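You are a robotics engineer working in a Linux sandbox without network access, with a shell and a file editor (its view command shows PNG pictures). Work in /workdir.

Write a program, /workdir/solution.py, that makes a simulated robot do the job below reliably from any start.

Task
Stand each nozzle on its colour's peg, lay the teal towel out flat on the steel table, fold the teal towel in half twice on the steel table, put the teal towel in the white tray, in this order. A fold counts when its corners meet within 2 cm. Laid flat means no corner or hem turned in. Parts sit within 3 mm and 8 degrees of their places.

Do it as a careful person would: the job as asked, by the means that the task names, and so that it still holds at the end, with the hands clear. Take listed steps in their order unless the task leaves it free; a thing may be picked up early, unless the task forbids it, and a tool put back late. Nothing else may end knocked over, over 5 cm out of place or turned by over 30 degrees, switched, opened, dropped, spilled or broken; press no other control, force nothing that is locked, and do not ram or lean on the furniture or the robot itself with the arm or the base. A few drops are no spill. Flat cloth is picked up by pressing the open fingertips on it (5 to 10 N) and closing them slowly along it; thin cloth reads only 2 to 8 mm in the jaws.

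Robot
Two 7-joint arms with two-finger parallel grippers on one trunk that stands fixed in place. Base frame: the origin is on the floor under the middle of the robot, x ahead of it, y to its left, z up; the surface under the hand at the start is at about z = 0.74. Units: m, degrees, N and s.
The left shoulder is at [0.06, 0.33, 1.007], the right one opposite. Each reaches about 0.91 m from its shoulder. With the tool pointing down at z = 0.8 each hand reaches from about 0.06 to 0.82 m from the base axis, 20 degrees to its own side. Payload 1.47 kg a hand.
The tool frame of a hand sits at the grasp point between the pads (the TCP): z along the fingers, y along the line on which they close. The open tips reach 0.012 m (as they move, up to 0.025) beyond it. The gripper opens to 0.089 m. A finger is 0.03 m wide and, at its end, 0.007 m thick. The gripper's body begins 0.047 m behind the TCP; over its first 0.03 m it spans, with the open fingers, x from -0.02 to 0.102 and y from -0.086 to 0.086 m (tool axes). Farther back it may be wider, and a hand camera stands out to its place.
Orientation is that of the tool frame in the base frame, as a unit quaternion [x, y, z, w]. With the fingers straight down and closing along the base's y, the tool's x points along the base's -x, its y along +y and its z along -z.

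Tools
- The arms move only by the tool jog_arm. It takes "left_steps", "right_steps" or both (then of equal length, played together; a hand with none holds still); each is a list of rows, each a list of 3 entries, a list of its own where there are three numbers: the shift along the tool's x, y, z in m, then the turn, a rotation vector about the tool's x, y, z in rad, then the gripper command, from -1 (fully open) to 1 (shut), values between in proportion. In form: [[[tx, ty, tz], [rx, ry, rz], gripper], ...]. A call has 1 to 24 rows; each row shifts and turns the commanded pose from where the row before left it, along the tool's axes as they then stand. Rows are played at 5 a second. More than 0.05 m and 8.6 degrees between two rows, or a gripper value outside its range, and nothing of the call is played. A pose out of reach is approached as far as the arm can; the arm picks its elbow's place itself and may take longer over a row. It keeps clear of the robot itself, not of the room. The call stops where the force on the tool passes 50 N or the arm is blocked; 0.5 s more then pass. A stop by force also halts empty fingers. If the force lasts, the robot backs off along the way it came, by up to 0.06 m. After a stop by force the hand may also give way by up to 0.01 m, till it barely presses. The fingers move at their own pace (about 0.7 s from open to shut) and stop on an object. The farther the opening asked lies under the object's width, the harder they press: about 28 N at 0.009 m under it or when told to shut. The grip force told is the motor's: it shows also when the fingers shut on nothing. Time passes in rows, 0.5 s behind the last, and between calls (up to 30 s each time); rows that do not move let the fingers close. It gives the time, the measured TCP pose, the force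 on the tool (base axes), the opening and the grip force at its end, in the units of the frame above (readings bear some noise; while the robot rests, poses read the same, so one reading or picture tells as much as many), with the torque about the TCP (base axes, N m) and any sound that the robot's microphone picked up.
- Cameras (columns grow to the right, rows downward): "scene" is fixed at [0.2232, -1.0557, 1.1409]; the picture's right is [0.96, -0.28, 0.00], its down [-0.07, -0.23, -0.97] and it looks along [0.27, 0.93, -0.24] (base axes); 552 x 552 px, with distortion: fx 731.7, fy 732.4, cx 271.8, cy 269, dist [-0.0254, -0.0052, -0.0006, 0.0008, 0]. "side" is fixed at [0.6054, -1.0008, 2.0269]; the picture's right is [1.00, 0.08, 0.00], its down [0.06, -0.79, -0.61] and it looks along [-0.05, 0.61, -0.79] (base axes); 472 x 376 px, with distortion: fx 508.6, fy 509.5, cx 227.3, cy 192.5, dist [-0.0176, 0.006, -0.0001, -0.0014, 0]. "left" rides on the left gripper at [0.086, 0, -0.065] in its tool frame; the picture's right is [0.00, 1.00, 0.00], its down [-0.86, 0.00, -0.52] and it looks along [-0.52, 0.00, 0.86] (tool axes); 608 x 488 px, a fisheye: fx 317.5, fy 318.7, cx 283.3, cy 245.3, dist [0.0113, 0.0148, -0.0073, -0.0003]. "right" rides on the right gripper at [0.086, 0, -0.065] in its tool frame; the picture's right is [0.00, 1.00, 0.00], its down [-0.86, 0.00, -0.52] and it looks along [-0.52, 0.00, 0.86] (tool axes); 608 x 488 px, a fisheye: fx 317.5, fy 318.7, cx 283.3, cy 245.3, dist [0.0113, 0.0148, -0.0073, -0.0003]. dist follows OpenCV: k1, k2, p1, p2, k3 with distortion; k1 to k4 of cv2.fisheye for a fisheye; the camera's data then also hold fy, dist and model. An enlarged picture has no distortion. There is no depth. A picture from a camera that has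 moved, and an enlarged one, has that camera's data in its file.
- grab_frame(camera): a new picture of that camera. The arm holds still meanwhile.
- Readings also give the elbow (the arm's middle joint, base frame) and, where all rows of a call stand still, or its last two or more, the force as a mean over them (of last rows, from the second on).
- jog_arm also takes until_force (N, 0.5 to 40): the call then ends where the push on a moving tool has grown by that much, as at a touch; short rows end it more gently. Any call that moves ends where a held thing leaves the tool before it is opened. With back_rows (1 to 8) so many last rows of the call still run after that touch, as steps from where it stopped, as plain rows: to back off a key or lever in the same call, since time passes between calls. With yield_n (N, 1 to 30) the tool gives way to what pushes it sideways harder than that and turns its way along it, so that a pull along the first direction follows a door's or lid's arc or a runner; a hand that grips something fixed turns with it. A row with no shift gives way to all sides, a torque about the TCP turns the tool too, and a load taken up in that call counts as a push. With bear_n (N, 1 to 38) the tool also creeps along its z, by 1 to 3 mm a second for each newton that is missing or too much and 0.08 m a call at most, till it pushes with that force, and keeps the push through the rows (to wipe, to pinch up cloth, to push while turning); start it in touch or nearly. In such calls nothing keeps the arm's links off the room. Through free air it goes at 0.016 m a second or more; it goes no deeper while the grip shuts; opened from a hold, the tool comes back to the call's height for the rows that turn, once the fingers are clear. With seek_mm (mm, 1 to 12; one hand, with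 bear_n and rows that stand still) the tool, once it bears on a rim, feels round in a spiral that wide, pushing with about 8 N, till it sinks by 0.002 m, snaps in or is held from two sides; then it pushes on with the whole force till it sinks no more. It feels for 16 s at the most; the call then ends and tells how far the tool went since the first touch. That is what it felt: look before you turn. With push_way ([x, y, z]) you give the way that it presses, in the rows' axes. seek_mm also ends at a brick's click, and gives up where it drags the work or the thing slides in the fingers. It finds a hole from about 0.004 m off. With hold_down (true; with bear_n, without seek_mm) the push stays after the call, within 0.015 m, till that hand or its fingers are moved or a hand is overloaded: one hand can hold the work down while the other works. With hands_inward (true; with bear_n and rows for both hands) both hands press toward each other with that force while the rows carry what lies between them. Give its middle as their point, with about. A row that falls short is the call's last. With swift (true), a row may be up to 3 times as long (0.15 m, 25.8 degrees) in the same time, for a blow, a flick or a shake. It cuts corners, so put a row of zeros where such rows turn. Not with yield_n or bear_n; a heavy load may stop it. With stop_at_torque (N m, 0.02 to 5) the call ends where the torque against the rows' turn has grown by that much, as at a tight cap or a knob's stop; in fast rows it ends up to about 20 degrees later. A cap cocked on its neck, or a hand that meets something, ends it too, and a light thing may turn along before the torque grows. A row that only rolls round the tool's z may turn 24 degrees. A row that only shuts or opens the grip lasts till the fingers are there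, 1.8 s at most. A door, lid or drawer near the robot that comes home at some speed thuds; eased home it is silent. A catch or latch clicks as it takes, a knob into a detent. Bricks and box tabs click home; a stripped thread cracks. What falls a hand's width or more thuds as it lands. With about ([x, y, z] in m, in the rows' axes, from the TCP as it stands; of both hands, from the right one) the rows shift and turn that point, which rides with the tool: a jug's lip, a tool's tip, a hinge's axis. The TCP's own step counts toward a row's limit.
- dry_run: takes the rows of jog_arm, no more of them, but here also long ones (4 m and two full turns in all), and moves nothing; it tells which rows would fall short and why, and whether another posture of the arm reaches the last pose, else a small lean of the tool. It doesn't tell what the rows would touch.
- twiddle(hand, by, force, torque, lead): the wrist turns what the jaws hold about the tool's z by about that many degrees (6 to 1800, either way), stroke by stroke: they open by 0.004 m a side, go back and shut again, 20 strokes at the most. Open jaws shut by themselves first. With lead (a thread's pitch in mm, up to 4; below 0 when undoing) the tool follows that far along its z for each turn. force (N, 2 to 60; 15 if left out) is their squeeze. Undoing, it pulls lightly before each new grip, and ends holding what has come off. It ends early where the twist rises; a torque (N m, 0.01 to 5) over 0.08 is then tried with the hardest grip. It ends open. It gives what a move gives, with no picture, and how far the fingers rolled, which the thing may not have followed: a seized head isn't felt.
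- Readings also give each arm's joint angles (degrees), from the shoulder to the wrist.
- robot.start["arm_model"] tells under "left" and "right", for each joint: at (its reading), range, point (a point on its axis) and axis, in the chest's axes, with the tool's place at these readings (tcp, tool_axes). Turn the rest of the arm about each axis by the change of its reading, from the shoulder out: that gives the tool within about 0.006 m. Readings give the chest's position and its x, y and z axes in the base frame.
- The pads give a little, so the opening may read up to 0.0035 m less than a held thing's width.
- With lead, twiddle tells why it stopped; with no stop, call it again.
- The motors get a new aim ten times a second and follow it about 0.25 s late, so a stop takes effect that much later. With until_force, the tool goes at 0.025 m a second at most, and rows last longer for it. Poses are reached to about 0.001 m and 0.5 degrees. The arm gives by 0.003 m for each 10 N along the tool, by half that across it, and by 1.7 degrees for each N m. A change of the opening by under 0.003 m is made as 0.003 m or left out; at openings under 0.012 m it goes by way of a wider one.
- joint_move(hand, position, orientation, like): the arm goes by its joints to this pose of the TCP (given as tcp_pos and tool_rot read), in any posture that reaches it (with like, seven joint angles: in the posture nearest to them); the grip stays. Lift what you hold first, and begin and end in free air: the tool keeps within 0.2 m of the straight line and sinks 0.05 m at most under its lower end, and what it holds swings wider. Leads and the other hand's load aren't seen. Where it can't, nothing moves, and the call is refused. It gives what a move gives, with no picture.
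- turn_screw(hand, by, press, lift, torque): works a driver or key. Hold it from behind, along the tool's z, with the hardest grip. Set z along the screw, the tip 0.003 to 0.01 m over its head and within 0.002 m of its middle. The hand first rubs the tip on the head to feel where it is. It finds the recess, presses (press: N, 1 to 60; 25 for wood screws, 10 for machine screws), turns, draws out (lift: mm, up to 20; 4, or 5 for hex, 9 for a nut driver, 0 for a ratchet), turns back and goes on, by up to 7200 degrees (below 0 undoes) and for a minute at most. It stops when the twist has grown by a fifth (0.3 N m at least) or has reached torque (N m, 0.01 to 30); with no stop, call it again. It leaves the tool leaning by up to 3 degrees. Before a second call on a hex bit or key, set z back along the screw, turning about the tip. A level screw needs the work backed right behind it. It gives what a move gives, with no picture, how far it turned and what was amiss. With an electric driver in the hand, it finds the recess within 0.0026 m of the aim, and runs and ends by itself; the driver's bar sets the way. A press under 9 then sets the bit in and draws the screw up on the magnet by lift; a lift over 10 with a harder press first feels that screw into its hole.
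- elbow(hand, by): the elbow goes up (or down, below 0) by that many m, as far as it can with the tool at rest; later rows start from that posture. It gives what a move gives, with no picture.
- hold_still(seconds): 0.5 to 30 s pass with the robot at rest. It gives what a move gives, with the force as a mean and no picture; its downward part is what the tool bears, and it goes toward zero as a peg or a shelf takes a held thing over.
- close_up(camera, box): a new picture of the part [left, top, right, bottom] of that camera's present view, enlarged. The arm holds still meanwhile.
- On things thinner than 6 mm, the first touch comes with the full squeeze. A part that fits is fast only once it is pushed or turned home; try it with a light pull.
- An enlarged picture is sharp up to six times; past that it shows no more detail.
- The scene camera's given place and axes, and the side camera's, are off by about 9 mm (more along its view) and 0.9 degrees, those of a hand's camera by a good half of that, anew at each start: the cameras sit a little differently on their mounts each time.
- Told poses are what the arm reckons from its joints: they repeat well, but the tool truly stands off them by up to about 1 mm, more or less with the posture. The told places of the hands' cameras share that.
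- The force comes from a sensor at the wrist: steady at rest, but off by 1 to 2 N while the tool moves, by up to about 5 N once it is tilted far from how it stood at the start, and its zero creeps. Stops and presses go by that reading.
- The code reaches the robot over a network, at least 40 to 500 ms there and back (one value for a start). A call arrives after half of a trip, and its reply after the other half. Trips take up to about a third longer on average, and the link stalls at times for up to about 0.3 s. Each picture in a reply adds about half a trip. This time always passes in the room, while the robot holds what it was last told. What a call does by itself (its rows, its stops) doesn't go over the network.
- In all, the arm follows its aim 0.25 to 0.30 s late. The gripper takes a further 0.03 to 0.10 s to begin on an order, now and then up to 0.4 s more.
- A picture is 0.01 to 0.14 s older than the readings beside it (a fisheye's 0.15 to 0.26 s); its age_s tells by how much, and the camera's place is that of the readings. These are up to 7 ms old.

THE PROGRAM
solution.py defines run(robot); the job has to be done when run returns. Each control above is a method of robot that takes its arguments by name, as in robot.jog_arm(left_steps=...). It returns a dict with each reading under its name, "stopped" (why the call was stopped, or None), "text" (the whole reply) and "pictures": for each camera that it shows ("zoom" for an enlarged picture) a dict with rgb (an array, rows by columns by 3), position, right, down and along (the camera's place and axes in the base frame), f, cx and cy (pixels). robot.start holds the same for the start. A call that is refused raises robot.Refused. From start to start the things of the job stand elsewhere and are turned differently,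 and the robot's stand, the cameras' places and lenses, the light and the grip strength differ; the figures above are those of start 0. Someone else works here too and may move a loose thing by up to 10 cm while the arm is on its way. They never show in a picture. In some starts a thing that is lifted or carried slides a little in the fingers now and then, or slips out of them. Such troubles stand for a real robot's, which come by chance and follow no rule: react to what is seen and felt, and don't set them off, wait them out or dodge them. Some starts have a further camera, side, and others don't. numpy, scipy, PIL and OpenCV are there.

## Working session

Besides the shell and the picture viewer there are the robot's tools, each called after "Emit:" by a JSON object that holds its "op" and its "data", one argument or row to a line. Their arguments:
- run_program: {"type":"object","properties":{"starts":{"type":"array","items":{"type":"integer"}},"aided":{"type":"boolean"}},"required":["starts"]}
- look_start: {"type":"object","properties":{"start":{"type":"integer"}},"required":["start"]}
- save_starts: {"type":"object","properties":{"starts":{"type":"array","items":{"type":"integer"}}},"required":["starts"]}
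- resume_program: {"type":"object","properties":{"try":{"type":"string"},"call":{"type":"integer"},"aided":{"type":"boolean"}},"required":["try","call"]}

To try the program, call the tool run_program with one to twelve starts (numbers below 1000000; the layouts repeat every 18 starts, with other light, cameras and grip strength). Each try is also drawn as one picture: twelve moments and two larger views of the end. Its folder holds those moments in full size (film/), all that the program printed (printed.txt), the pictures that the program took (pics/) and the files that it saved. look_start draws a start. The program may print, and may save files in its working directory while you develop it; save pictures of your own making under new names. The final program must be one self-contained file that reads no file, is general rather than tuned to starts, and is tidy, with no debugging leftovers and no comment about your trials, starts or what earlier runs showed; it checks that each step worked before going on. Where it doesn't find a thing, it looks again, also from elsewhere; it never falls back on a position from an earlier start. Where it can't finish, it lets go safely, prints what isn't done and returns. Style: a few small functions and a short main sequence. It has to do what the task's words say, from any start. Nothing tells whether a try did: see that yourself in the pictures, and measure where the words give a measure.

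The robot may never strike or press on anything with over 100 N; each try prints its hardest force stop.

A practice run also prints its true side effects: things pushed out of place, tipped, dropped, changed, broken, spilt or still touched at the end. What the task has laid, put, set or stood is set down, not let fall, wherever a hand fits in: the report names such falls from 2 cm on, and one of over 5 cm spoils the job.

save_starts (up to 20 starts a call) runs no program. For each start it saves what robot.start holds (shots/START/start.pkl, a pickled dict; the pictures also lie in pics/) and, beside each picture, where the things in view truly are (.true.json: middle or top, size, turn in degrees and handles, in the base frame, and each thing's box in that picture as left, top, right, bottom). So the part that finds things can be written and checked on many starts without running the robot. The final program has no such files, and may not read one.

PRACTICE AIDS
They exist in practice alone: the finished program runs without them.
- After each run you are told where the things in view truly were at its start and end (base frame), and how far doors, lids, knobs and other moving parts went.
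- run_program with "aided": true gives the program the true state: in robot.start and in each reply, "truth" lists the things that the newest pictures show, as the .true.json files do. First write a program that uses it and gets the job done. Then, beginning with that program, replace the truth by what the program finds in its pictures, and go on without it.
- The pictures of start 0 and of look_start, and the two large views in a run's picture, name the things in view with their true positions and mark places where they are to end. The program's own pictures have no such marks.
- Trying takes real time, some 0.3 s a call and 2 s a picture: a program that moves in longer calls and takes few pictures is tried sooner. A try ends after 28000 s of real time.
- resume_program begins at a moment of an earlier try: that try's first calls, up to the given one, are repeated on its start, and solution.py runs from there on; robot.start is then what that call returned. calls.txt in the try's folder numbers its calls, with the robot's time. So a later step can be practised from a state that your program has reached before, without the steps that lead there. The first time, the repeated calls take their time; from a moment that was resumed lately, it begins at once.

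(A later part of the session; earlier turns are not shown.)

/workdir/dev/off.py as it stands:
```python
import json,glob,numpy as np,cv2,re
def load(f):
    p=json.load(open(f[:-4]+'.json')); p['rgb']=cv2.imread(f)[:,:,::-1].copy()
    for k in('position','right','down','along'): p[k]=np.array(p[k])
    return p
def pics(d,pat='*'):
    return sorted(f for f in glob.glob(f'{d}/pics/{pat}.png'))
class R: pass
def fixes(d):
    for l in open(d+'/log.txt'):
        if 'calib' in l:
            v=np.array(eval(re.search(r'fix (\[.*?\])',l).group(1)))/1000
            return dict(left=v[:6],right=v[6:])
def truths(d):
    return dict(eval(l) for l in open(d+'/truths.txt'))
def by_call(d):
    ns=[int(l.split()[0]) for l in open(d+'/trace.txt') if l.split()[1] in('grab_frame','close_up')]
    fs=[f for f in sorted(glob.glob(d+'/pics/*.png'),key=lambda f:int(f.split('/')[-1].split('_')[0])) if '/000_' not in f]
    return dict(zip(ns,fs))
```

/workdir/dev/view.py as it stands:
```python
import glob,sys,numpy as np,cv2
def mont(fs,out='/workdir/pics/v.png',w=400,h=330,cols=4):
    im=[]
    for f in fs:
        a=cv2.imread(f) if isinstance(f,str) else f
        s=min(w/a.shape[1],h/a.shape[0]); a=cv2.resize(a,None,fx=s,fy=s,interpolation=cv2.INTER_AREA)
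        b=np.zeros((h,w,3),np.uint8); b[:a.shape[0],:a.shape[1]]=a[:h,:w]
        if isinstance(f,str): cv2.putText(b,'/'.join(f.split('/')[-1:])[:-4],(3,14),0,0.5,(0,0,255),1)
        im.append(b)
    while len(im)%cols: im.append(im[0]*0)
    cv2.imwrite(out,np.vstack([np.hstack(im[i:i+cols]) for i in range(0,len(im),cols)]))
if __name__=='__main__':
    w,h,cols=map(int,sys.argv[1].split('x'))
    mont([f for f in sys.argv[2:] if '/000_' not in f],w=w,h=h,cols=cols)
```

```bash
cd /workdir/dev; python sm.py '042*'; cat p6*.py p7*.py
```

```text
== 042_start108 {limit:620 seed:0}
85: 0.34 firstR[1,0.003] w2.3 h.446 s.452 >L[3,.003] w2.7 T0.414
118: 0.6 FLIP [[3,.041],[0,.035]] w2.7/2.3 T0.292
137: 0.77 PL1LR
145: 0.84 PL1LR
153: 0.98 SMOOTH [[3,.024],[0,.037]] w2.7/2.7 T0.303
172: 0.98 w2.3/2.3
188:FOLD1 0.51 w12.0
204:FOLD2 0.26
== 042_start109 {limit:620 seed:10}
90: 0.26 firstR[1,0.026] w2.8 h.427 s.431 >L[3,.028] w1.6 T0.402
123: 0.45 firstR[0,0.005] w2.0 h.485 s.486 >L[2,.004] w1.6 T0.412
158: 0.57 firstR[3,0.006] w2.4 h.433 s.446 >L[1,.004] w2.4 T0.411
193: 0.61 FLIP [[1,.038],[2,.038]] w2.4/2.4 T0.291
212: 0.76 PL1LR
220: 0.86 PL1L
230: 0.63 firstR[3,0.005] w2.4 h.432 s.447 >L[1,.005] w2.4 T0.417
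264: 0.58 firstL[1,0.007] w2.0 h.421 s.429 >R[3,.003] THIN[0.] >R[3,.005] w2.8 T0.395
309: 0.54 firstR[2,0.026] w2.8 h.394 s.4 >L[1,.005] w2.4 T0.336
346: 0.53
== 042_start110 {limit:620 seed:11}
82: 0.27 firstR[1,0.022] w1.9 h.41 s.412 >L[3,.031] w2.9 T0.364
116: 0.47 firstR[0,0.003] w2.6 h.434 s.44 >L[2,.004] w5.8 T0.423
151: 0.53 firstR[1,0.004] w2.6 h.349 s.455 >L[3,.004] w2.6 T0.424
185: 0.54 FLIP [[3,.044],[0,.035]] w2.9/2.6 T0.269
205: 0.38 firstR[0,0.004] w2.9 h.328 s.413 >L[2,.071] w6.1 T0.362
240: 0.56 FLIP [[2,.04],[1,.036]] w2.6/2.6 T0.303
259: 0.79 PL1LR
267: 0.98 SMOOTH [[2,.038],[1,.026]] w2.6/2.9 T0.291
286: 1.0 w2.6/2.6
302:FOLD1 0.51 w6.7
318:FOLD2 0.27 w1.9 THIN[0.0019]
331:FOLD2 0.27 w2.6 THIN[0.0026]
344:FOLD2 0.27 w2.6 THIN[0.0026]
357:FOLD2 0.27 w2.6 THIN[0.0026]
371:END 0.27 w2.6 THIN[0.0026]
388:END 0.26 THIN[0.0029]
404:END 0.26
== 042_start111 {limit:620 seed:2} caught24
89: 0.29 firstR[1,0.004] w2.4 h.437 s.448 >L[3,.007] w3.6 T0.398
123: 0.6 FLIP [[3,.044],[0,.035]] w6.0/2.4 THIN[0.006,0.0024]
136: 0.6 firstR[0,0.004] w2.4 h.444 s.446 >L[2,.005] w2.4 T0.424
171: 0.55 firstR[1,0.004] w2.0 h.399 s.477 >L[3,.064] w2.0 T0.390
206: 0.54 FLIP [[2,.036],[1,.036]] w2.4/4.8 THIN[0.0024,0.0048]
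219: 0.53 FLIP [[2,.037],[1,.05]] w2.4/4.0 T0.286
239: 0.78 PL1LR
247: 0.96 SMOOTH [[2,.037],[1,.035]] w2.4/2.4 T0.29
266: 0.98 w2.4/2.4
282:FOLD1 0.51 w4.4
298:FOLD2 0.27 THIN[0.0027]
310:FOLD2 0.28 w2.4 THIN[0.0024]
323:FOLD2 0.28
== 042_start112 {limit:620 seed:5}
82: 0.35 firstR[1,0.005] w2.3 h.425 s.445 >L[3,.003] w2.0 T0.420
115: 0.58 FLIP [[3,.04],[0,.034]] w2.3/2.3 T0.270
134: 0.73 firstR[1,0.004] w2.3 h.42 s.443 >L[3,.005] w2.3 T0.411
168: 0.6 firstR[2,0.003] w2.0 h.461 s.465 >L[0,.004] w2.3 T0.438
204: 0.62 FLIP [[0,.036],[3,.033]] w2.3/2.3 T0.302
223: 0.7 PL1LR
231: 0.79 PL1LR
239: 0.95 SMOOTH [[0,.039],[3,.03]] w2.3/2.3 T0.303
258: 0.98 SMOOTH [[0,.036],[3,.019]] w2.3/2.3 T0.303
277: 0.99 SMOOTH [[0,.036],[3,.017]] w2.3/2.9 T0.303
296: 1.0
== 042_start113 {limit:620 seed:4}
90: 0.29 firstR[1,0.006] w2.4 h.446 s.451 >L[3,.008] w2.8 T0.420
124: 0.59 FLIP [[3,.039],[0,.034]] w3.2/2.4 T0.303
143: 0.72 PL1LR
151: 0.86 PL1L
159: 0.96 SMOOTH [[3,.03],[0,.039]] w2.4/2.4 T0.289
178: 0.97 w2.4/2.4
195:FOLD1 0.51 w3.6
211:FOLD2 0.28 THIN[0.0008]
223:FOLD2 0.28 THIN[0.0008]
235:FOLD2 0.28 THIN[0.]
247:FOLD2 0.28 THIN[0.0016]
260:END 0.28
== 042_start114 {limit:620 seed:7}
97: 0.31 firstR[1,0.005] w2.4 h.444 s.449 >L[3,.015] w3.2 T0.407
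131: 0.58 FLIP [[3,.028],[0,.035]] w10.8/2.4 THIN[0.0108,0.0024]
144: 0.58 firstR[0,0.004] w2.4 h.439 s.439 >L[2,.003] w2.4 T0.423
179: 0.57 firstR[1,0.004] w2.4 h.367 s.446 >L[3,.006] w2.4 T0.427
212: 0.67 FLIP [[2,.037],[1,.035]] w2.4/2.4 T0.302
232: 0.68 FLIP [[3,.03],[0,.036]] THIN[0.,0.0024]
244: 0.67 FLIP [[3,.039],[0,.04]] w2.4/2.4 T0.268
263: 0.49 firstR[1,0.033] w0.0 THIN[0.]
276: 0.5 firstR[0,0.042] w2.4 h.448 s.454 >L[2,.004] w2.4 T0.408
310: 0.62 FLIP [[2,.035],[1,.035]] w2.4/2.4 T0.302
329: 0.73 PL1LR
337: 0.85 PL1LR
345: 0.98 PL1L
353: 0.97 SMOOTH [[2,.038],[1,.03]] w2.4/2.4 T0.297
372: 0.97 w2.4/2.4
388:FOLD1 0.52 w12.0
404:FOLD2 0.29
== 042_start115 {limit:620 seed:6} wall0 wall0
84: 0.31 firstL[3,0.007] w2.3 h.437 s.446 >R[1,.004] w2.0 T0.440
120: 0.54 firstR[0,0.005] w2.0 h.476 s.48 >L[2,.005] w2.3 T0.440
156: 0.62 FLIP [[3,.036],[0,.054]] w2.3/2.9 T0.268
175: 0.72 PL1LR
183: 0.91 SMOOTH [[3,.038],[0,.035]] w2.3/2.3 T0.302
202: 1.0 w2.3/2.3
219:FOLD1 0.52 w4.1
235:FOLD2 0.26 THIN[0.0023]
247:FOLD2 0.27 w2.3 THIN[0.0023]
260:FOLD2 0.28 THIN[0.]
272:FOLD2 0.28 THIN[0.]
285:END 0.27 THIN[0.]
301:END 0.27 THIN[0.]
317:END 0.28 THIN[0.]
333:END 0.28 THIN[0.]
349:END 0.28
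== 042_start116 {limit:620 seed:8}
82: 0.26 firstR[1,0.006] w2.5 h.432 s.449 >L[3,.004] w2.1 T0.428
117: 0.62 FLIP [[3,.037],[0,.037]] w2.5/2.5 T0.302
136: 0.72 PL1LR
145: 0.81 PL1LR
153: 0.92 PL1R
161: 0.93 PL1R
169: 0.93 FLIP [[2,.036],[1,.069]] THIN[0.0025,0.]
181: 0.92 FLIP [[2,.038],[1,.068]] THIN[0.0025,0.]
193: 0.93 FLIP [[2,.043],[1,.068]] THIN[0.0021,0.]
205: 0.92 firstL[2,0.005] w2.5 h.434 s.436 >R[0,.015] w2.5 T0.382
241: 0.64 FLIP [[3,.037],[0,.04]] w2.5/2.5 T0.286
260: 0.75 PL1LR
268: 0.8 firstR[1,0.005] w2.1 h.485 s.493 >L[3,.004] w2.5 T0.445
304: 0.63 FLIP [[2,.037],[1,.038]] w2.5/2.5 T0.302
323: 0.8
== 042_start117 {limit:620 seed:1}
83: 0.28 firstR[1,0.005] w2.5 h.446 s.444 >L[3,.004] w2.7 T0.417
118: 0.6 FLIP [[3,.027],[0,.036]] THIN[0.0015,0.0025]
130: 0.6 firstR[0,0.005] w2.5 h.439 s.445 >L[2,.004] w1.3 T0.414
166: 0.41 firstR[3,0.005] w2.5 h.364 s.434 >L[1,.006] w2.5 T0.413
201: 0.36 firstL[0,0.004] w2.5 h.409 s.42 >R[2,.036] w2.0 T0.396
241: 0.49 firstL[1,0.006] w2.5 h.438 s.441 >R[3,.013] w2.0 T0.414
280: 0.54 firstR[2,0.004] w2.5 h.447 s.454 >L[0,.004] w2.5 T0.421
317: 0.57 firstL[0,0.006] w2.0 h.478 s.48 >R[2,.005] w2.5 T0.438
354: 0.55
== 042_start118 {limit:620 seed:3}
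89: 0.32 firstR[1,0.005] w2.5 h.448 s.448 >L[3,.005] w2.5 T0.417
125: 0.63 FLIP [[3,.041],[0,.037]] w2.5/2.5 T0.286
144: 0.77 PL1LR
152: 0.95 PL1L
160: 0.98 w2.5/2.5
176:FOLD1 0.5 w4.4
192:FOLD2 0.28 w4.7
208:FOLD2 0.25 w4.4
224:FOLD2 0.26 w6.8
240:FOLD2 0.26 w3.6
257:END 0.26
== 042_start119 {limit:620 seed:9} stand70 stand109 stand146 bring146 stand165
215: 0.4 firstR[1,0.006] w2.3 h.444 s.45 >L[3,.004] w2.7 T0.427
249: 0.59 FLIP [[3,.051],[0,.036]] w2.3/2.7 T0.286
268: 0.66 firstL[2,0.046] w1.5 h.479 s.48 >R[0,.006] w2.3 T0.456
303: 0.47 FLIP [[2,.039],[1,.039]] THIN[0.,0.0023]
315: 0.47 firstL[3,0.006] THIN[0.]
327: 0.47 FLIP [[2,.052],[1,.041]] THIN[0.,0.0049]
339: 0.47 FLIP [[2,.058],[1,.042]] THIN[0.,0.0061]
351: 0.47 FLIP [[2,.06],[1,.048]] THIN[0.,0.0034]
363: 0.47 firstR[1,0.006] w1.9 h.449 s.451 >L[3,.005] w2.3 T0.444
398: 0.65
# ---------------------------------------------------------------- handling cloth

TOUCH_Z = TABLE + TIPS          # TCP height at which the fingertips meet the table
ANY_PLEAT, ONE_LAYER, TWO_LAYERS = (0.0007, OPEN), (0.0015, 0.0038), (0.003, OPEN)     # what the shut jaws read
# `closing` and `camera` are the bearings of the jaws' line and, roughly, of the side that the camera is to be on.
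# The hand moves by `drift` while the jaws close from `gap`; `tilt` raises the fingertip that `closing` points to.
Grip = namedtuple("Grip", "place closing camera gap drift tilt", defaults=(0, 0.04, np.zeros(2), 0))


def grip_pose(rig, hand, grip, z):
    """The pose for a grip, leaning only about the jaws' line so that both fingertips stay level."""
    point, closing, tilt = (*grip.place, TOUCH_Z), grip.closing, grip.tilt * heading(grip.closing)
    need = reaching_lean(hand, point) * (not reaches(hand, point, tilt))
    if need.any():
        closing = bearing(need) + 90 + np.clip(wrapped(closing - bearing(need) - 90, 180), -55, 55)
    yaws = SIDE[hand] * ((SIDE[hand] * (closing + 90) - 25) % 180 + np.array([25, 205]))
    yaw = max((yaw for yaw in yaws if abs(yaw) < 305), key=lambda yaw: -heading(yaw) @ heading(grip.camera))
    lean = tilt + (heading(yaw) * (need @ need) / (need @ heading(yaw)) if need.any() else 0)
    return rig.pose(hand, grip.place - TIPS * np.sin(np.radians(lean)), z, yaw, lean, grip.gap)


def can_pinch(bench, tray, hand, grip):
    """Whether the hand reaches the place, with its fingertips on the table and clear of the rack and the tray's rim."""
    prints = grip.place + np.array(list(itertools.product((-1, 1), repeat=2))) * (grip.gap / 2 + 0.007, 0.015) @ Tray.axes(grip.closing)
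    outside = tray.outside(prints)
    return (prints[:, 0].min() > bench.front - 0.01 and np.linalg.norm(reaching_lean(hand, (*grip.place, TOUCH_Z))) < 22
            and (not tray.found or outside.min() > 0.005 or outside.max() < -0.005)
            and min(distance(prints, peg).min() for peg in bench.pegs.values()) > 0.037)


def holds(rig, hand):
    return rig.aim[hand][6] == 0 and rig.width(hand) > ANY_PLEAT[0]


def still_there(rig, hand, towel, place):
    patch = place + np.stack(np.meshgrid(*[np.arange(-0.04, 0.041, CELL)] * 2), -1)
    changed = np.mean(cloth_in(rig.look(hand), patch) != towel.covers(patch))
    note("  changed", hand, changed)  #D
    return changed < 0.25


def finger_reach(gap):
    """How far the fingertips reach beyond the TCP at this opening."""
    return TIPS - 0.059 + np.sqrt(0.059 ** 2 - (gap / 2 - 0.0075) ** 2)


def closing_stroke(rig, hand, grip, press):
    """The poses in which fingertips that touch the cloth close along it, while the wrist reads this upward force."""
    level = rig.aim[hand][2] - finger_reach(grip.gap) - np.clip(0.00055 * (press - rig.force(hand)[2]), -0.002, 0.005)
    return [rig.pose(hand, rig.aim[hand][:2] + (1 - gap / grip.gap) * grip.drift, level + finger_reach(gap), gap=gap)
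            for gap in np.linspace(grip.gap, 0, round(grip.gap / 0.0065) + 1)]


def pinch(rig, towel, grips, press=6, widths=ANY_PLEAT):
    """Press the open fingertips on the cloth (N), close them along it and lift a little; tells whether all hold such a width."""
    above = {hand: grip_pose(rig, hand, grip, TOUCH_Z + 0.09) for hand, grip in grips.items()}
    rig.move({hand: [pose] for hand, pose in above.items()}, swift=True)
    if not all(distance(rig.place(hand), above[hand][:3]) < 0.006 and still_there(rig, hand, towel, grip.place)
               for hand, grip in grips.items()):
        return False
    rig.move({hand: [rig.pose(hand, z=TOUCH_Z + 0.02)] for hand in grips})
    wanted = {hand: rig.force(hand)[2] + press for hand in grips}
    rig.move({hand: [rig.pose(hand, z=TABLE + finger_reach(grip.gap) - 0.001)] for hand, grip in grips.items()}, until_force=12)
    note("  press", [(rig.aim[hand].round(3), rig.force(hand)[2]) for hand in grips])  #D
    if all(rig.place(hand)[2] < TOUCH_Z + 0.016 for hand in grips):
        strokes = {hand: closing_stroke(rig, hand, grip, wanted[hand]) for hand, grip in grips.items()}
        rig.move({hand: stroke + stroke[-1:] for hand, stroke in strokes.items()})
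        note("  closed", [(rig.width(hand), rig.force(hand)) for hand in grips])  #D
        if min(rig.width(hand) for hand in grips) > widths[0]:
            rig.move({hand: [rig.pose(hand, z=rig.aim[hand][2] + 0.02)] for hand in grips}, step=0.01)
            note("  lifted", [rig.width(hand) for hand in grips])  #D
            if all(widths[0] < rig.width(hand) < widths[1] for hand in grips):
                return True
        note("  thin", [rig.width(hand) for hand in grips])  #D
        rig.move({hand: stroke[::-1] for hand, stroke in strokes.items()}, step=0.005)      # stroke the pleats out again
    let_go(rig, grips, max(grip.gap for grip in grips.values()))
    return False


def let_go(rig, hands, gap=0.035):
    rig.move({hand: [rig.pose(hand, gap=gap)] for hand in hands})
    rig.move({hand: [rig.pose(hand, z=max(rig.aim[hand][2] + 0.03, TOUCH_Z + 0.09))] for hand in hands})


def park(rig, bench, hand):
    rig.move({hand: [rig.pose(hand, (0.38, bench.middle + 0.37 * SIDE[hand], 1.08), yaw=180 * SIDE[hand], lean=(0, 0))]},
             swift=True)


def span_of(rig):
    return distance(rig.place("left"), rig.place("right"))


def carry(rig, span, y, stations, yaws=None, **options):
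    """Move both hands abreast, `span` apart about y, through (x, height) stations; tells whether both still hold."""
    rig.move({hand: [rig.reaching(hand, (x, y + SIDE[hand] * span / 2, TOUCH_Z + height), yaw=yaws and yaws[hand])
                     for x, height in stations] for hand in HANDS}, **options)
    return all(holds(rig, hand) for hand in HANDS)


def trail(rig, bench, hand, yaw=None):
    """Hang the towel from one pinch and draw it across the table, so that its farthest corner trails behind."""
    side = SIDE[hand]
    rig.move({OTHER[hand]: [rig.pose(OTHER[hand], z=max(rig.aim[OTHER[hand]][2], 0.9), gap=OPEN)]})
    park(rig, bench, OTHER[hand])
    start = np.array([bench.front + 0.13, np.clip(-0.15 * side, bench.middle - 0.15, bench.middle + 0.15), TOUCH_Z + 0.47])
    rig.move({hand: [rig.pose(hand, z=max(rig.aim[hand][2], TOUCH_Z + 0.15)), rig.reaching(hand, start, yaw=yaw)]})
    hang("hung", rig, hand)  #D
    if holds(rig, hand):
        rest, swung = rig.pose(hand), rig.pose(hand, start + [-0.03, 0.12 * side, 0.03])
        rig.play({hand: [swung, swung, rest, rest] * 2 + [swung, rest] * 3 + [rest] * 4}, swift=True)
        hang("shaken", rig, hand)  #D
    rig.move({hand: [rig.reaching(hand, start + (x, y * side, z)) for x, y, z in ((0.05, 0.15, -0.12), (0.13, 0.4, -0.24))]})


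def put_down(rig, bench, hand):
    """End a trail: lower the pinch to the table and let go of it."""
    rig.move({hand: [rig.reaching(hand, (bench.front + 0.28, bench.middle + 0.17 * SIDE[hand], TOUCH_Z + 0.02))]})
    let_go(rig, [hand])
    park(rig, bench, hand)


def set_down(rig, bench):
    """Bring whatever cloth is still held down onto the middle of the table, and let go of it."""
    hands = [hand for hand in HANDS if holds(rig, hand)]
    if len(hands) == 2:
        carry(rig, min(span_of(rig), 0.3), bench.middle, [(bench.front + 0.2, 0.01)])
    elif hands:
        trail(rig, bench, hands[0])
        put_down(rig, bench, hands[0])
    let_go(rig, HANDS)


# ---------------------------------------------------------------- the tray

def look_at_tray(rig, bench):
    for x, y in ((0.11, -0.27), (0.16, -0.17), (0.05, -0.33)):
        rig.go("right", (bench.front + x, bench.middle + y, 1.04), yaw=-180, lean=(20, 0), gap=OPEN, swift=True)
        view = rig.look("right")
        tray = Tray(view)
        note("tray", tray.score, tray.centre, tray.turn, truth("tray"))  #D
        if tray.found:
            return tray, view
    raise Unfinished("the tray was not found")


def slide_tray(rig, bench, tray, shift, turn):
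    """Take the tray by the middle of its left rim, slide it along y and turn it."""
    start, end = (tray.centre + [0, y] + TRAY[1] / 2 * heading(tray.turn + angle + 90) for y, angle in ((0, 0), (shift, turn)))
    z = TOUCH_Z + 0.01
    rig.move({"right": [grip_pose(rig, "right", Grip(start, tray.turn + 90, gap=0.026), z + 0.07)]}, swift=True)
    rig.go("right", z=z + 0.022)
    if rig.go("right", z=z, until_force=5) and rig.go("right", gap=0) and holds(rig, "right"):
        rig.go("right", end, yaw=rig.aim["right"][3] + turn, until_force=8)
        bench.tray_moved += np.array([shift, turn]) * min(1, distance(start, rig.place("right")[:2]) / distance(start, end))
    note("  rim", rig.width("right"), rig.force("right"), bench.tray_moved)  #D
    let_go(rig, ["right"], 0.026)


def tray_overlap(bench, tray):
    """How far the tray reaches into the place where the towel is to be spread."""
    return tray.centre[1] + TRAY / 2 @ np.abs(Tray.axes(tray.turn)[:, 1]) - (bench.middle - LENGTH / 2 - 0.037)


def make_room(rig, bench):
    for _ in range(4):
        tray, _ = look_at_tray(rig, bench)
        if tray_overlap(bench, tray) < 0.015:
            return
        park(rig, bench, "left")
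        slide_tray(rig, bench, tray, min(bench.middle - LENGTH / 2 - 0.037 - TRAY[1] / 2 - tray.centre[1], -0.002), -tray.turn)


def put_tray_back(rig, bench):
    """Undo the robot's own moves of the tray."""
    for _ in range(4):
        if abs(bench.tray_moved[0]) < 0.01:
            return
        slide_tray(rig, bench, look_at_tray(rig, bench)[0], *-bench.tray_moved)

# ---------------------------------------------------------------- spreading the towel

# (x from the table's front edge, height): the edge strokes the trailing cloth smooth as it is drawn up over it.
OVER_EDGE = ((-0.04, 0.33), (-0.04, 0.13), (0.05, 0.09))
LANDING = ((-0.075, 0.07), (-0.015, 0.03), (0, 0.008))       # (x from the end, height)
BLUNT = 0.0145                  # an outline that falls shorter of a corner than this has something turned in there
WIDEST_FLAP = 0.09              # that the fingers can push out


def tip_grip(tip, way):
    """A pleat just inside a corner, closing along the hem on one side of it (`way` 1 or -1)."""
    return Grip(tip.place + 0.03 * heading(bearing(tip.inward) + 12 * way), bearing(tip.inward) + 45 * way, bearing(-tip.inward))


def pinch_tip(rig, towel, hand, tip, way):
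    """Pinch a corner; gives the yaw at which the cloth leaves the jaws toward the other hand, or None."""
    if not pinch(rig, towel, {hand: tip_grip(tip, way)}):
        return None
    yaw = SIDE[hand] * (rig.aim[hand][3] - bearing(tip.inward)) - 90
    return SIDE[hand] * np.clip(wrapped(yaw - 165) + 165, 60, 280)


def first_tip(bench, tray, towel, tried):
    """What looks most like a corner, or else the cloth's middle: (hand, tip, way)."""
    depth = ndimage.distance_transform_edt(towel.mask * (GRID[..., 0] > bench.front))
    middle = Tip(GRID[np.unravel_index(depth.argmax(), depth.shape)] - [0.03, 0], heading(0), 60)
    options = [(tip.flaw + 30 * distance(tip.place, SHOULDER[hand][:2]) + 25 * sum(distance(p, tip.place) < 0.03 for p in tried)
                + way * (-1) ** len(tried), hand, tip, way) for tip in [*towel.tips(), middle] for hand in HANDS for way in (1, -1)
               if can_pinch(bench, tray, hand, tip_grip(tip, way))]
    if not options:
        raise Unfinished("no part of the towel is within reach")
    return min(options, key=lambda option: option[0])[1:]


def take_trailing_tip(rig, bench, tray, hand):
    """Pinch the corner that trails behind the other hand; gives the yaw as pinch_tip does, or None."""
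    anchor = rig.place(OTHER[hand])[:2]
    for way in (1, -1, 1):
        rig.go(hand, (bench.front + 0.05, bench.middle + 0.12 * SIDE[hand], 1.02), yaw=180 * SIDE[hand], lean=(20, 0),
               gap=OPEN, swift=True)
        towel = Towel([rig.look(hand)])
        tips = [tip for tip in towel.tips() if can_pinch(bench, tray, hand, tip_grip(tip, way))
                and SIDE[hand] * (tip.place[1] - anchor[1]) > 0.1]
        tip = max(tips, key=lambda tip: distance(tip.place, anchor) - 0.0007 * tip.flaw, default=None)
        plan_image("next", towel, bench, [tip.place] if tip else [])  #D
        note("next", hand, tip, tip and distance(tip.place, anchor), tip and true_index(tip.place))  #D
        if tip is None or not holds(rig, OTHER[hand]) or distance(tip_grip(tip, way).place, anchor) < 0.16:
            return None
        if yaw := pinch_tip(rig, towel, hand, tip, way):
            return yaw
    return None


def stretch_and_lay(rig, bench, yaws, end, slack, least=0, tuck=0):
    """Lift the towel by both pinches, draw it taut and lay it down so far from the edge; tells whether both kept hold."""
    station = [(bench.front + 0.12, 0.33)]
    rig.move({hand: [rig.pose(hand, z=max(rig.aim[hand][2], TOUCH_Z + 0.08))] for hand in HANDS})
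    if carry(rig, max(least - 0.02, 0.22), bench.middle, station, yaws) and carry(rig, 0.46, bench.middle, station, until_force=2.5):
        note("taut", span_of(rig), least, rig.force("left"), rig.force("right"), rig.width("left"), rig.width("right"))  #D
        span = max(span_of(rig), least) - slack
        stations = [(bench.front + x, height) for x, height in OVER_EDGE] + [(bench.front + end + x, height) for x, height in LANDING]
        if all(carry(rig, span - 2 * inward, bench.middle, part, step=step)
               for part, step, inward in ((stations[:2], 0.045, 0), (stations[2:-1], 0.03, 0), (stations[-1:], 0.012, tuck))):
            return True
    note("LOST", span_of(rig), rig.width("left"), rig.width("right"))  #D
    set_down(rig, bench)
    return False


def lay_by_diagonal(rig, bench, tray, towel, tried):
    """Take a corner and the one that trails behind it; laid down by these two, the towel shows a long hem."""
    first, tip, way = first_tip(bench, tray, towel, tried)
    note("first", first, tip, true_index(tip.place))  #D
    tried.append(tip.place)
    park(rig, bench, OTHER[first])
    yaws = {first: pinch_tip(rig, towel, first, tip, way)}
    if not yaws[first]:
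        return
    trail(rig, bench, first, yaws[first])
    yaws[OTHER[first]] = holds(rig, first) and take_trailing_tip(rig, bench, tray, OTHER[first])
    if not yaws[OTHER[first]]:
        park(rig, bench, OTHER[first])
        put_down(rig, bench, first)
    elif stretch_and_lay(rig, bench, yaws, 0.255, 0.02):
        let_go(rig, HANDS)


def hem_grips(bench, tray, towel, hem, attempt):
    """A pleat at each end of a long hem, as near as the hands can get; None if they cannot take it."""
    along, grips = unit(hem.left - hem.right), {}
    for hand, end in zip(HANDS, (hem.left, hem.right)):
        inward = -SIDE[hand] * along
        side = towel.edge(end + 0.018 * hem.inward, inward) - 0.018 * hem.inward
        options = (Grip(towel.edge(side + inset * inward, hem.inward) + 0.014 * hem.inward, bearing(along), drift=0.02 * inward)
                   for inset in np.array([0.032, 0.045, 0.06]) + 0.004 * attempt)
        grips[hand] = next((grip for grip in options if can_pinch(bench, tray, hand, grip)), None)
    return grips if all(grips.values()) and abs(bearing(along) - 90) < 50 else None


def lay_by_hem(rig, bench, tray, towel, far, attempt):
    """Lift the towel by a long hem, lay it down with the other one trailing and stroke the pleats out.

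    Taken by its near hem the towel turns over, and that hem comes down as a flap on top. Tells whether it was lifted.
    """
    grips = hem_grips(bench, tray, towel, towel.long_hem(far), attempt)
    note("hem", far, grips and [true_index(g.place) for g in grips.values()])  #D
    if not (grips and pinch(rig, towel, grips, 5, ANY_PLEAT if attempt else ONE_LAYER)):
        return False
    turn = 90 - bearing(grips["right"].drift)
    yaws = {hand: SIDE[hand] * np.clip(SIDE[hand] * (rig.aim[hand][3] + turn), 30, 305) for hand in HANDS}
    end, tuck = (0.275, 0.008) if far > 0 else (0.22, 0)
    if stretch_and_lay(rig, bench, yaws, end, 0.008, span_of(rig), tuck):
        strokes = {}
        for hand, grip in grips.items():
            start = rig.aim[hand][:2] + TIPS * np.sin(np.radians(rig.aim[hand][4:6]))
            strokes[hand] = [grip_pose(rig, hand, Grip(start + [0, SIDE[hand] * travel], 90, gap=gap), TOUCH_Z - 0.002)
                             for travel, gap in [(0, 0), *np.linspace((0, 0), (0.024 + tuck, grip.gap), 6)]]
        rig.move(strokes)
        let_go(rig, HANDS, grips["left"].gap)
    return True


def plough_pose(rig, hand, start, way, gap, height):
    """The jaws open by `gap` along `way`, the rear fingertip at `start` and this high, the front one a little higher."""
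    tilt = 1.5
    tips = finger_reach(gap) + gap / 2 * np.radians(tilt)
    return grip_pose(rig, hand, Grip(start + gap / 2 * way, bearing(way), gap=gap, tilt=tilt), TABLE + tips + height)


def plough(rig, bench, tray, towel, far):
    """Push out what lies turned over on top at a hem's corners: one finger pins the cloth while the other opens."""
    strokes = {}
    for hand, side in SIDE.items():
        reached, lack = towel.lack(side, far)
        way = far * towel.across if far * unit(lack) @ towel.across > 0.82 else unit(lack)
        depth, inward = lack @ way, -side * towel.along - far * towel.across
        start = reached - (depth + 0.012) * way + 0.016 * (inward - (inward @ way) * way)
        gap = min(2 * depth + 0.035, 0.085)
        while gap > 0.03 and not can_pinch(bench, tray, hand, Grip(start + gap / 2 * way, bearing(way), gap=gap)):
            gap -= 0.005
        if BLUNT - 0.002 < np.linalg.norm(lack) < WIDEST_FLAP and gap > 0.03:
            strokes[hand] = start, way, gap
    note("plough", far, strokes)  #D
    if strokes:
        for height, options in ((0.07, {"swift": True}), (0.02, {}), (-0.003, {"step": 0.006})):
            rig.move({hand: [plough_pose(rig, hand, start, way, 0, height)] for hand, (start, way, _) in strokes.items()}, **options)
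        note("  pinned", [rig.force(hand) for hand in strokes])  #D
        rig.move({hand: [plough_pose(rig, hand, start, way, share * gap, -0.003) for share in np.linspace(0.1, 1, 10)]
                  for hand, (start, way, gap) in strokes.items()})
        note("  ploughed", [rig.force(hand) for hand in strokes])  #D
        rig.move({hand: [rig.pose(hand, z=TOUCH_Z + 0.08)] for hand in strokes})


def lies_clear(bench, tray, towel):
    """Whether the towel lies crosswise on the bare table."""
    return (towel.along[1] > 0.8 and towel.outline[:, 0].min() > bench.front - 0.005
            and min(distance(towel.outline, peg).min() for peg in bench.pegs.values()) > 0.024
            and (not tray.found or tray.outside(towel.outline).min() > 0))


def find_towel(rig, bench):
    """The towel and the tray as both hands see them; where they see no cloth, they look from elsewhere."""
    for shift in ((0, 0), (0.12, 0), (0, 0.1), (0, -0.12)):
        views = look_down(rig, bench, shift)
        towel = Towel(views)
        if towel.area > 0.005:
            return towel, Tray(views[1])
    raise Unfinished("the towel was not found on the table")


def since(moves, *kinds):
    """The moves made after the last one of these kinds."""
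    return list(itertools.takewhile(lambda move: move not in kinds, reversed(moves)))


def next_move(towel, moves):
    """What to do to the towel as it lies, after these moves."""
    flips = since(moves, "diagonal").count("flip")
    if not towel.is_open():
        promising = moves[-1:] == ["diagonal"] or (flips < 3 and towel.area > 0.6 * LENGTH * WIDTH)
        return "flip" if promising and towel.long_hem(-1) else "diagonal"
    smoothings, ploughings = since(moves, "flip", "diagonal").count("smooth"), since(moves, "flip", "diagonal", "smooth")
    if towel.bluntness(1) > BLUNT:
        if len(ploughings) < (1 if smoothings else 4) and towel.bluntness(1) < WIDEST_FLAP:
            return "plough far"
    elif smoothings and towel.bluntness(-1) > BLUNT and ploughings.count("plough near") < 2:
        return "plough near"
    elif smoothings < 3:
        return "smooth"
    return "flip" if flips < 5 else "diagonal"


def spread(rig, bench):
    """Work on the towel, a move at a time, till it lies flat."""
    tried, moves, misses = [], [], 0
    for _ in range(120):
        towel, tray = find_towel(rig, bench)
        report("spread", towel, bench)  #D
        if towel.is_flat(0.009 + 0.001 * min(moves.count("smooth"), 4)) and lies_clear(bench, tray, towel):
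            return towel
        if _ROB.last["clock"] > VARIANT["limit"]: raise Unfinished("time")  #D
        if tray.found and tray_overlap(bench, tray) > 0.03 and tray.outside(towel.outline).min() > 0.01:
            make_room(rig, bench)
            continue
        move = next_move(towel, moves) if misses < 3 else "diagonal"
        if move == "diagonal":
            lay_by_diagonal(rig, bench, tray, towel, tried)
        elif move.startswith("plough"):
            plough(rig, bench, tray, towel, 1 if move == "plough far" else -1)
        elif not lay_by_hem(rig, bench, tray, towel, 1 if move == "smooth" else -1, misses):
            misses += 1
            continue
        moves.append(move)
        misses = 0
    raise Unfinished("the towel could not be laid flat")
```

```bash
cd /workdir/dev; python f3.py 39 39 | cut -c1-140; cat t28.py; cat sc.py; ls ../runs/042_start113 | head -80
```

```text
039_start72  {tuck:0 inset:0.032 limit:700 seed:10}
      MISS left [0.7105,-0.0154,0.852,270.0,0.0,0.0,0.046] [0.709,0.0207,0.8486]
      MISS left [0.4991,0.2799,0.826,270.0,-0.0,0.0,0.012] [0.7116,0.0666,0.8254]
      MISS left [0.5291,0.2539,0.98,180.0,12.0,0.0,0.089] [0.7094,0.0687,0.8551]
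      MISS left [0.7042,0.0785,0.842,180.0,-0.0,0.0,0.046] [0.709,0.0727,0.8492]
      MISS left [0.7055,-0.0067,0.852,270.0,0.0,0.0,0.046] [0.7058,0.0148,0.8521]
   242 F1 top-bottom [0,0,2] [-1,-4,4] [0.396,0.142] fill 0.943 lifted [0.0024,0.0024]
   258 FOLD2 max 21 [[0,12,1],[18,3,1],[-2,-4,2],[0,-3,6]] [0.202,0.14] fill 0.95 lifted [0.0036]
   275 END max 20 [[0,5,5],[17,-3,5],[-2,1,7],[0,-1,10]] [0.204,0.142] fill 0.976 lifted [0.0041]
039_start73  {tuck:0 inset:0.032 limit:700 seed:6}
039_start74  {tuck:0 inset:0.032 limit:700 seed:4}
   187 F1 top-bottom [0,1,2] [-4,-2,3] [0.396,0.141] fill 0.962 lifted [0.0024,0.0024]
   204 FOLD2 max 22 [[8,8,1],[-4,-8,1],[3,8,2],[-3,-11,3]] [0.201,0.154] fill 0.929 lifted [0.0041]
   221 END max 12 [[3,4,5],[0,3,6],[-2,-3,9],[0,-6,11]] [0.204,0.148] fill 0.973 lifted [0.0065]
039_start75  {tuck:0.008 inset:0.032 limit:700 seed:7}
   222 F1 top-bottom [-1,2,3] [-4,-2,1] [0.396,0.14] fill 0.966 lifted [0.0024,0.0027]
   238 FOLD2 max 12 [[8,-2,1],[0,2,2],[-2,2,4],[0,-2,6]] [0.201,0.137] fill 0.964 lifted [0.0041]
   255 END max 7 [[1,2,5],[-1,0,7],[-2,0,8],[2,-4,9]] [0.204,0.142] fill 0.979 lifted [0.0061]
039_start76  {tuck:0.008 inset:0.032 limit:700 seed:3}
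   185 F1 top-bottom [-2,0,2] [-5,-3,1] [0.396,0.139] fill 0.971 lifted [0.0024,0.0029]
   201 FOLD2 max 39 [[11,19,1],[-2,-14,1],[2,14,2],[-2,-18,2]] [0.2,0.144] fill 0.911 lifted [0.0056]
   218 END max 23 [[8,12,5],[0,-6,5],[0,6,6],[0,-10,7]] [0.203,0.142] fill 0.965 lifted [0.0045]
039_start77  {tuck:0.008 inset:0.032 limit:700 seed:9}
   204 F1 top-bottom [-2,1,1] [-3,-2,1] [0.392,0.138] fill 0.977 lifted [0.0025,0.0025]
   220 FOLD2 max 11 [[8,2,1],[0,6,2],[0,-2,3],[0,-4,5]] [0.2,0.142] fill 0.949 lifted [0.0059]
   237 END max 11 [[6,1,5],[0,1,6],[-2,-1,8],[0,-7,9]] [0.207,0.148] fill 0.946 lifted [0.0068]
039_start78  {tuck:0.008 inset:0.032 limit:700 seed:11}
   271 F1 top-bottom [1,-5,1] [-7,-8,2] [0.398,0.139] fill 0.964 lifted [0.0024,0.0024]
   287 FOLD2 max 11 [[6,-7,2],[-1,2,2],[-1,0,3],[1,0,8]] [0.2,0.138] fill 0.969 lifted [0.004]
   304 END max 19 [[0,-2,6],[10,-10,7],[-3,2,7],[0,6,12]] [0.205,0.146] fill 0.956 lifted [0.004]
039_start79  {tuck:0 inset:0.032 limit:700 seed:8}
   239 F1 top-bottom [-5,-2,3] [8,3,0] [0.398,0.139] fill 0.967 lifted [0.0024,0.0024]
   255 FOLD2 max 84 [[16,-20,1],[-29,10,1],[-8,60,4],[8,-10,5]] [0.224,0.136] fill 0.909 lifted [0.0064]
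039_start80  {tuck:0.008 inset:0.032 limit:700 seed:1}
039_start81  {tuck:0 inset:0.032 limit:700 seed:2}
   188 F1 top-bottom [-1,-2,2] [-5,-4,2] [0.396,0.144] fill 0.941 lifted [0.0024,0.0024]
   204 FOLD2 max 29 [[1,-2,1],[-1,2,2],[12,-20,3],[-6,2,3]] [0.204,0.152] fill 0.927 lifted [0.0035]
   217 END max 28 [[2,-1,1],[-2,1,2],[12,-20,3],[-6,2,3]] [0.203,0.152] fill 0.937 lifted [0.0035]
   234 END max 29 [[1,-2,1],[-1,2,2],[12,-20,3],[-6,2,3]] [0.205,0.152] fill 0.931 lifted [0.]
   251 END max 28 [[2,-1,1],[-2,1,2],[12,-20,3],[-6,2,3]] [0.204,0.154] fill 0.924 lifted [0.0013]
   267 END max 33 [[1,-1,1],[-1,1,2],[-6,3,2],[18,-19,5]] [0.204,0.152] fill 0.911 lifted [0.0013]
   284 END max 37 [[2,-1,1],[-2,1,2],[-8,7,2],[24,-12,5]] [0.209,0.151] fill 0.899 lifted [0.0019]
039_start82  {tuck:0.008 inset:0.032 limit:700 seed:5}
   188 F1 top-bottom [-1,-1,2] [-4,-2,1] [0.397,0.143] fill 0.941 lifted [0.0024,0.0024]
   204 FOLD2 max 20 [[4,10,1],[2,6,2],[-2,-6,2],[-2,-10,3]] [0.199,0.153] fill 0.935 lifted [0.0046]
   221 END max 10 [[2,4,5],[0,2,7],[-2,-2,9],[0,-4,10]] [0.205,0.147] fill 0.972 lifted [0.0063]
039_start89  {tuck:0 inset:0.032 limit:700 seed:0}
"""t28.py RUN:n ... : large top views of packets with true corners"""
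import sys,cv2,numpy as np,glob
from off import *
import sol
ims=[]
for a in sys.argv[1:]:
    r,ns=a.split(':'); d=glob.glob('/workdir/runs/'+r+'*')[0]; fx=fixes(d); T=truths(d); P=by_call(d)
    for n in map(int,ns.split(',')):
        f=P[n]; hand=f.split('_')[-1][:-4]; v=sol.View(load(f),fx[hand])
        t=[x for x in T[n] if 'towel' in x['name']][0]; c=np.array(t['centre'][:2])
        g=c+np.stack(np.meshgrid(np.linspace(.14,-.14,500),np.linspace(.14,-.14,500),indexing='ij'),-1)
        z=np.array(t['own_corners'])[:,2].mean()
        im=v.sample(v.balanced,g,z); m=v.sample(v.mask('teal'),g,z)>0
        im=np.clip(im*150/np.median(im[m][:,1]),0,255).astype(np.uint8)[:,:,::-1].copy()
        for i,k in enumerate(t['own_corners']):
            p=tuple(int(round(u)) for u in ((g[0,0]-k[:2])/.28*499)[::-1]); cv2.circle(im,p,2,(0,0,255),-1); cv2.putText(im,f'{i}',p,0,.5,(0,0,255),1)
        cv2.putText(im,f'{r} {n}',(3,20),0,.7,(0,0,255),2); ims.append(im)
ims+=[ims[0]*0]*(-len(ims)%3)
cv2.imwrite('/workdir/pics/v.png',np.vstack([np.hstack(ims[i:i+3]) for i in range(0,len(ims),3)]))
"""sc.py RUN [first] [count] [x0 y0 size]: scene pictures of a run"""
import cv2,numpy as np,glob,sys
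d=glob.glob('/workdir/runs/'+sys.argv[1])[0]
fs=sorted(glob.glob(d+'/pics/*_scene.png'))
a=int(sys.argv[2]) if len(sys.argv)>2 else 0; n=int(sys.argv[3]) if len(sys.argv)>3 else 20
x0,y0,s=map(int,sys.argv[4:7]) if len(sys.argv)>4 else (120,140,300)
fs=fs[a:][:n]; print([f.split('/')[-1][:3] for f in fs])
cols=4 if len(fs)>6 else 3; w=1560//cols
ims=[cv2.putText(cv2.resize(np.clip(cv2.imread(f)[y0:y0+s,x0:x0+s]*1.5,0,255).astype(np.uint8),(w,w),interpolation=cv2.INTER_CUBIC),f.split('/')[-1][:3],(3,20),0,.7,(0,0,255),2) for f in fs]
ims+=[ims[0]*0]*(-len(ims)%cols)
cv2.imwrite('/workdir/pics/v.png',np.vstack([np.hstack(ims[i:i+cols]) for i in range(0,len(ims),cols)]))
calls.txt
d090_spread.png
d106_next.png
d124_spread.png
d143_spread.png
d151_spread.png
d159_spread.png
d178_spread.png
d195_fold1.png
d211_fold2.png
d223_fold2.png
d235_fold2.png
d247_fold2.png
d260_end.png
film
film.png
log.txt
pics
printed.txt
solution.py
trace.txt
truths.txt
```

```bash
cd /workdir; awk -F'[][ ]' '$2>=195' runs/042_start113/log.txt | cut -c1-260 | head -60; echo; awk -F'[][ ]' '$2>=188' runs/042_start108/log.txt | cut -c1-260 | head -30
```

```text
[195 338s] FOLD1 sides 4 5 | 395 398 | 394 399 z[1, 3, 4, 3] open 0.51  | size [0.397,0.14] fill 0.964 blunt  flaws [7,11,9,6]
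[195 338s]    corners [[0.401,-0.28,0.741],[0.398,-0.281,0.743],[0.395,0.114,0.744],[0.398,0.118,0.743]]
[198 345s]   changed right 0.
[200 349s]   press [[[0.458,-0.081,0.76,-179.687,0.0,0.0,0.058],5.5]]
[201 357s]   closed [[0.0064,[0.1,-0.1,7.9]]]
[202 359s]   lifted [0.0036]
[206 370s]   drawn [0.0036]
[211 375s] FOLD2 sides 23 8 | 25 25 | 33 20 z[1, 1, 2, 1] open 0.28  | size [0.207,0.149] fill 0.911 blunt  flaws [7,7,40,39,30]
[211 375s]    corners [[0.372,-0.226,0.741],[0.389,-0.242,0.741],[0.371,-0.259,0.742],[0.371,-0.251,0.741]]
[211 375s] scoop 0.016 0.03 5
[214 381s]   changed right 0.0071
[216 385s]   press [[[0.575,-0.188,0.764,-91.169,-4.999,0.102,0.03],3.2]]
[217 387s]   closed [[0.0008,[2.4,-0.7,8.4]]]
[217 387s]   thin [0.0008]
[223 394s] FOLD2 sides 24 8 | 24 25 | 33 21 z[1, 1, 2, 1] open 0.28  | size [0.21,0.15] fill 0.901 blunt  flaws [21,3,5,37,34]
[223 394s]    corners [[0.37,-0.225,0.741],[0.387,-0.242,0.741],[0.369,-0.258,0.742],[0.368,-0.25,0.741]]
[223 394s] scoop 0.02 0.03 0
[226 401s]   changed right 0.0083
[228 405s]   press [[[0.568,-0.189,0.764,-92.203,0.0,0.0,0.03],5.9]]
[229 408s]   closed [[0.0008,[2.1,-1.1,6.9]]]
[229 408s]   thin [0.0008]
[235 415s] FOLD2 sides 23 7 | 25 25 | 32 21 z[1, 1, 2, 1] open 0.28  | size [0.209,0.15] fill 0.904 blunt  flaws [6,5,37,42,27]
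[235 415s]    corners [[0.37,-0.22,0.741],[0.386,-0.236,0.741],[0.367,-0.252,0.742],[0.367,-0.245,0.741]]
[235 415s] scoop 0.02 0.035 5
[238 422s]   changed right 0.0095
[240 426s]   press [[[0.574,-0.187,0.763,-93.013,-4.993,0.263,0.035],4.3]]
[241 428s]   closed [[0.,[2.0,-1.1,7.0]]]
[241 428s]   thin [0.]
[247 435s] FOLD2 sides 23 7 | 24 25 | 32 20 z[1, 1, 2, 1] open 0.28  | size [0.211,0.15] fill 0.899 blunt  flaws [30,6,14,37,34]
[247 435s]    corners [[0.364,-0.224,0.741],[0.381,-0.24,0.741],[0.363,-0.256,0.742],[0.363,-0.249,0.741]]
[249 438s] tray 0.0348 [0.516,-0.43] 0. {name:white tray top:[0.516,-0.43,0.744] size:[0.232,0.262] yaw:-90.}
[249 438s] scoop 0.02 0.035 5
[252 445s]   changed right 0.0178
[254 448s]   press [[[0.566,-0.188,0.763,-92.291,-4.996,0.2,0.035],4.9]]
[255 451s]   closed [[0.0016,[2.6,-0.9,8.6]]]
[255 451s]   thin [0.0016]
[260 457s] tray 0.0513 [0.516,-0.43] 0. {name:white tray top:[0.516,-0.43,0.744] size:[0.232,0.262] yaw:-90.}
[260 457s] END sides 23 17 | 26 25 | 41 20 z[1, 1, 1, 1] open 0.28  | size [0.211,0.162] fill 0.869 blunt  flaws [14,16,14,35,15]
[260 457s]    corners [[0.363,-0.226,0.741],[0.38,-0.242,0.741],[0.371,-0.266,0.741],[0.362,-0.251,0.741]]
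[263 461s] X result False
[265 465s] tray 0.0435 [0.516,-0.43] 0. {name:white tray top:[0.516,-0.43,0.744] size:[0.232,0.262] yaw:-90.}
[270 477s]   rim 0.0028 [0.1,-1.7,1.7] [-0.0017,0.0]

[188 332s] FOLD1 sides 11 3 | 394 395 | 396 393 z[1, 2, 3, 1] open 0.51  | size [0.397,0.138] fill 0.964 blunt  flaws [13,11,7,7]
[188 332s]    corners [[0.503,-0.279,0.741],[0.492,-0.277,0.742],[0.491,0.117,0.743],[0.493,0.116,0.741]]
[191 339s]   changed right 0.
[193 342s]   press [[[0.552,-0.081,0.76,-180.699,0.0,0.0,0.058],5.7]]
[194 347s]   closed [[0.012,[-0.5,0.0,7.9]]]
[195 348s]   lifted [0.012]
[199 360s]   drawn [0.0023]
[204 366s] FOLD2 sides 93 114 | 39 13 | 112 91 z[0, 10, 1, 7] open 0.26  | size [0.261,0.123] fill 0.805 blunt  flaws [14,17,7]
[204 366s]    corners [[0.415,-0.149,0.74],[0.489,-0.204,0.75],[0.479,-0.241,0.741],[0.423,-0.142,0.747]]
[206 369s] tray 0.0463 [0.614,-0.43] 0. {name:white tray top:[0.616,-0.429,0.744] size:[0.232,0.262] yaw:-90.}
[211 381s]   rim 0.0027 [-0.1,-0.6,1.3] [-0.0019,0.0]
```

```bash
cd /workdir/dev; python t28.py 042_start108:204 042_start110:318 042_start111:298 042_start113:211 042_start114:404 042_start115:235; cat t24.py
```

```text
"""t24.py RUN:n,n,... : enhanced top views of SPREAD states with the plough strokes"""
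from sol import *
import off,re,glob,sys
from view import mont
ims=[]
for a in sys.argv[1:]:
    r,ns=a.split(':'); d=glob.glob('/workdir/runs/'+r)[0]; bc=off.by_call(d); fx=off.fixes(d); L=open(d+'/log.txt').read().splitlines()
    try: tr=off.truths(d)
    except Exception: tr={}
    for n in map(int,ns.split(',')):
        views=[View(off.load(bc[m]),fx[h]) for m,h in zip((n-1,n),HANDS)]
        tw=Towel(views); c=tw.centre
        g=np.stack(np.meshgrid(c[0]+np.arange(0.18,-0.16,-0.001),c[1]+np.arange(0.23,-0.23,-0.001),indexing='ij'),-1)
        w=np.clip((g[...,1]-c[1])/0.1+0.5,0,1)
        im=sum(k*(lambda z:z-np.median(z[tw.covers(g)]))(np.log(v.sample(v.balanced[...,1],g,CLOTH_Z)+0.01)) for v,k in zip(views,(w,1-w)))
        im=cv2.cvtColor(np.clip(im*330+128,0,255).astype(np.uint8),cv2.COLOR_GRAY2BGR)
        px=lambda k:(int((c[1]+0.23-k[1])*1000),int((c[0]+0.18-k[0])*1000))
        for t in tr.get(n,[]):
            for i,k in enumerate(t.get('own_corners',[])): cv2.circle(im,px(k),2,(0,0,255),-1); cv2.putText(im,str(i),px(k),0,0.5,(0,0,255),1)
        for l in L:
            if l.startswith(f'[{n} ') and ' plough ' in l:
                for s,wy,gp in [eval(x) for x in re.findall(r':(\[\[.*?\],[\d.]+\])',l)]:
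                    s=np.array(s); cv2.arrowedLine(im,px(s),px(s+gp*np.array(wy)),(255,0,0),1)
        cv2.putText(im,f"{d[-2:]} {n}",(3,335),0,0.7,(255,0,0),2); ims.append(im)
mont(ims,w=400,h=296,cols=4)
```

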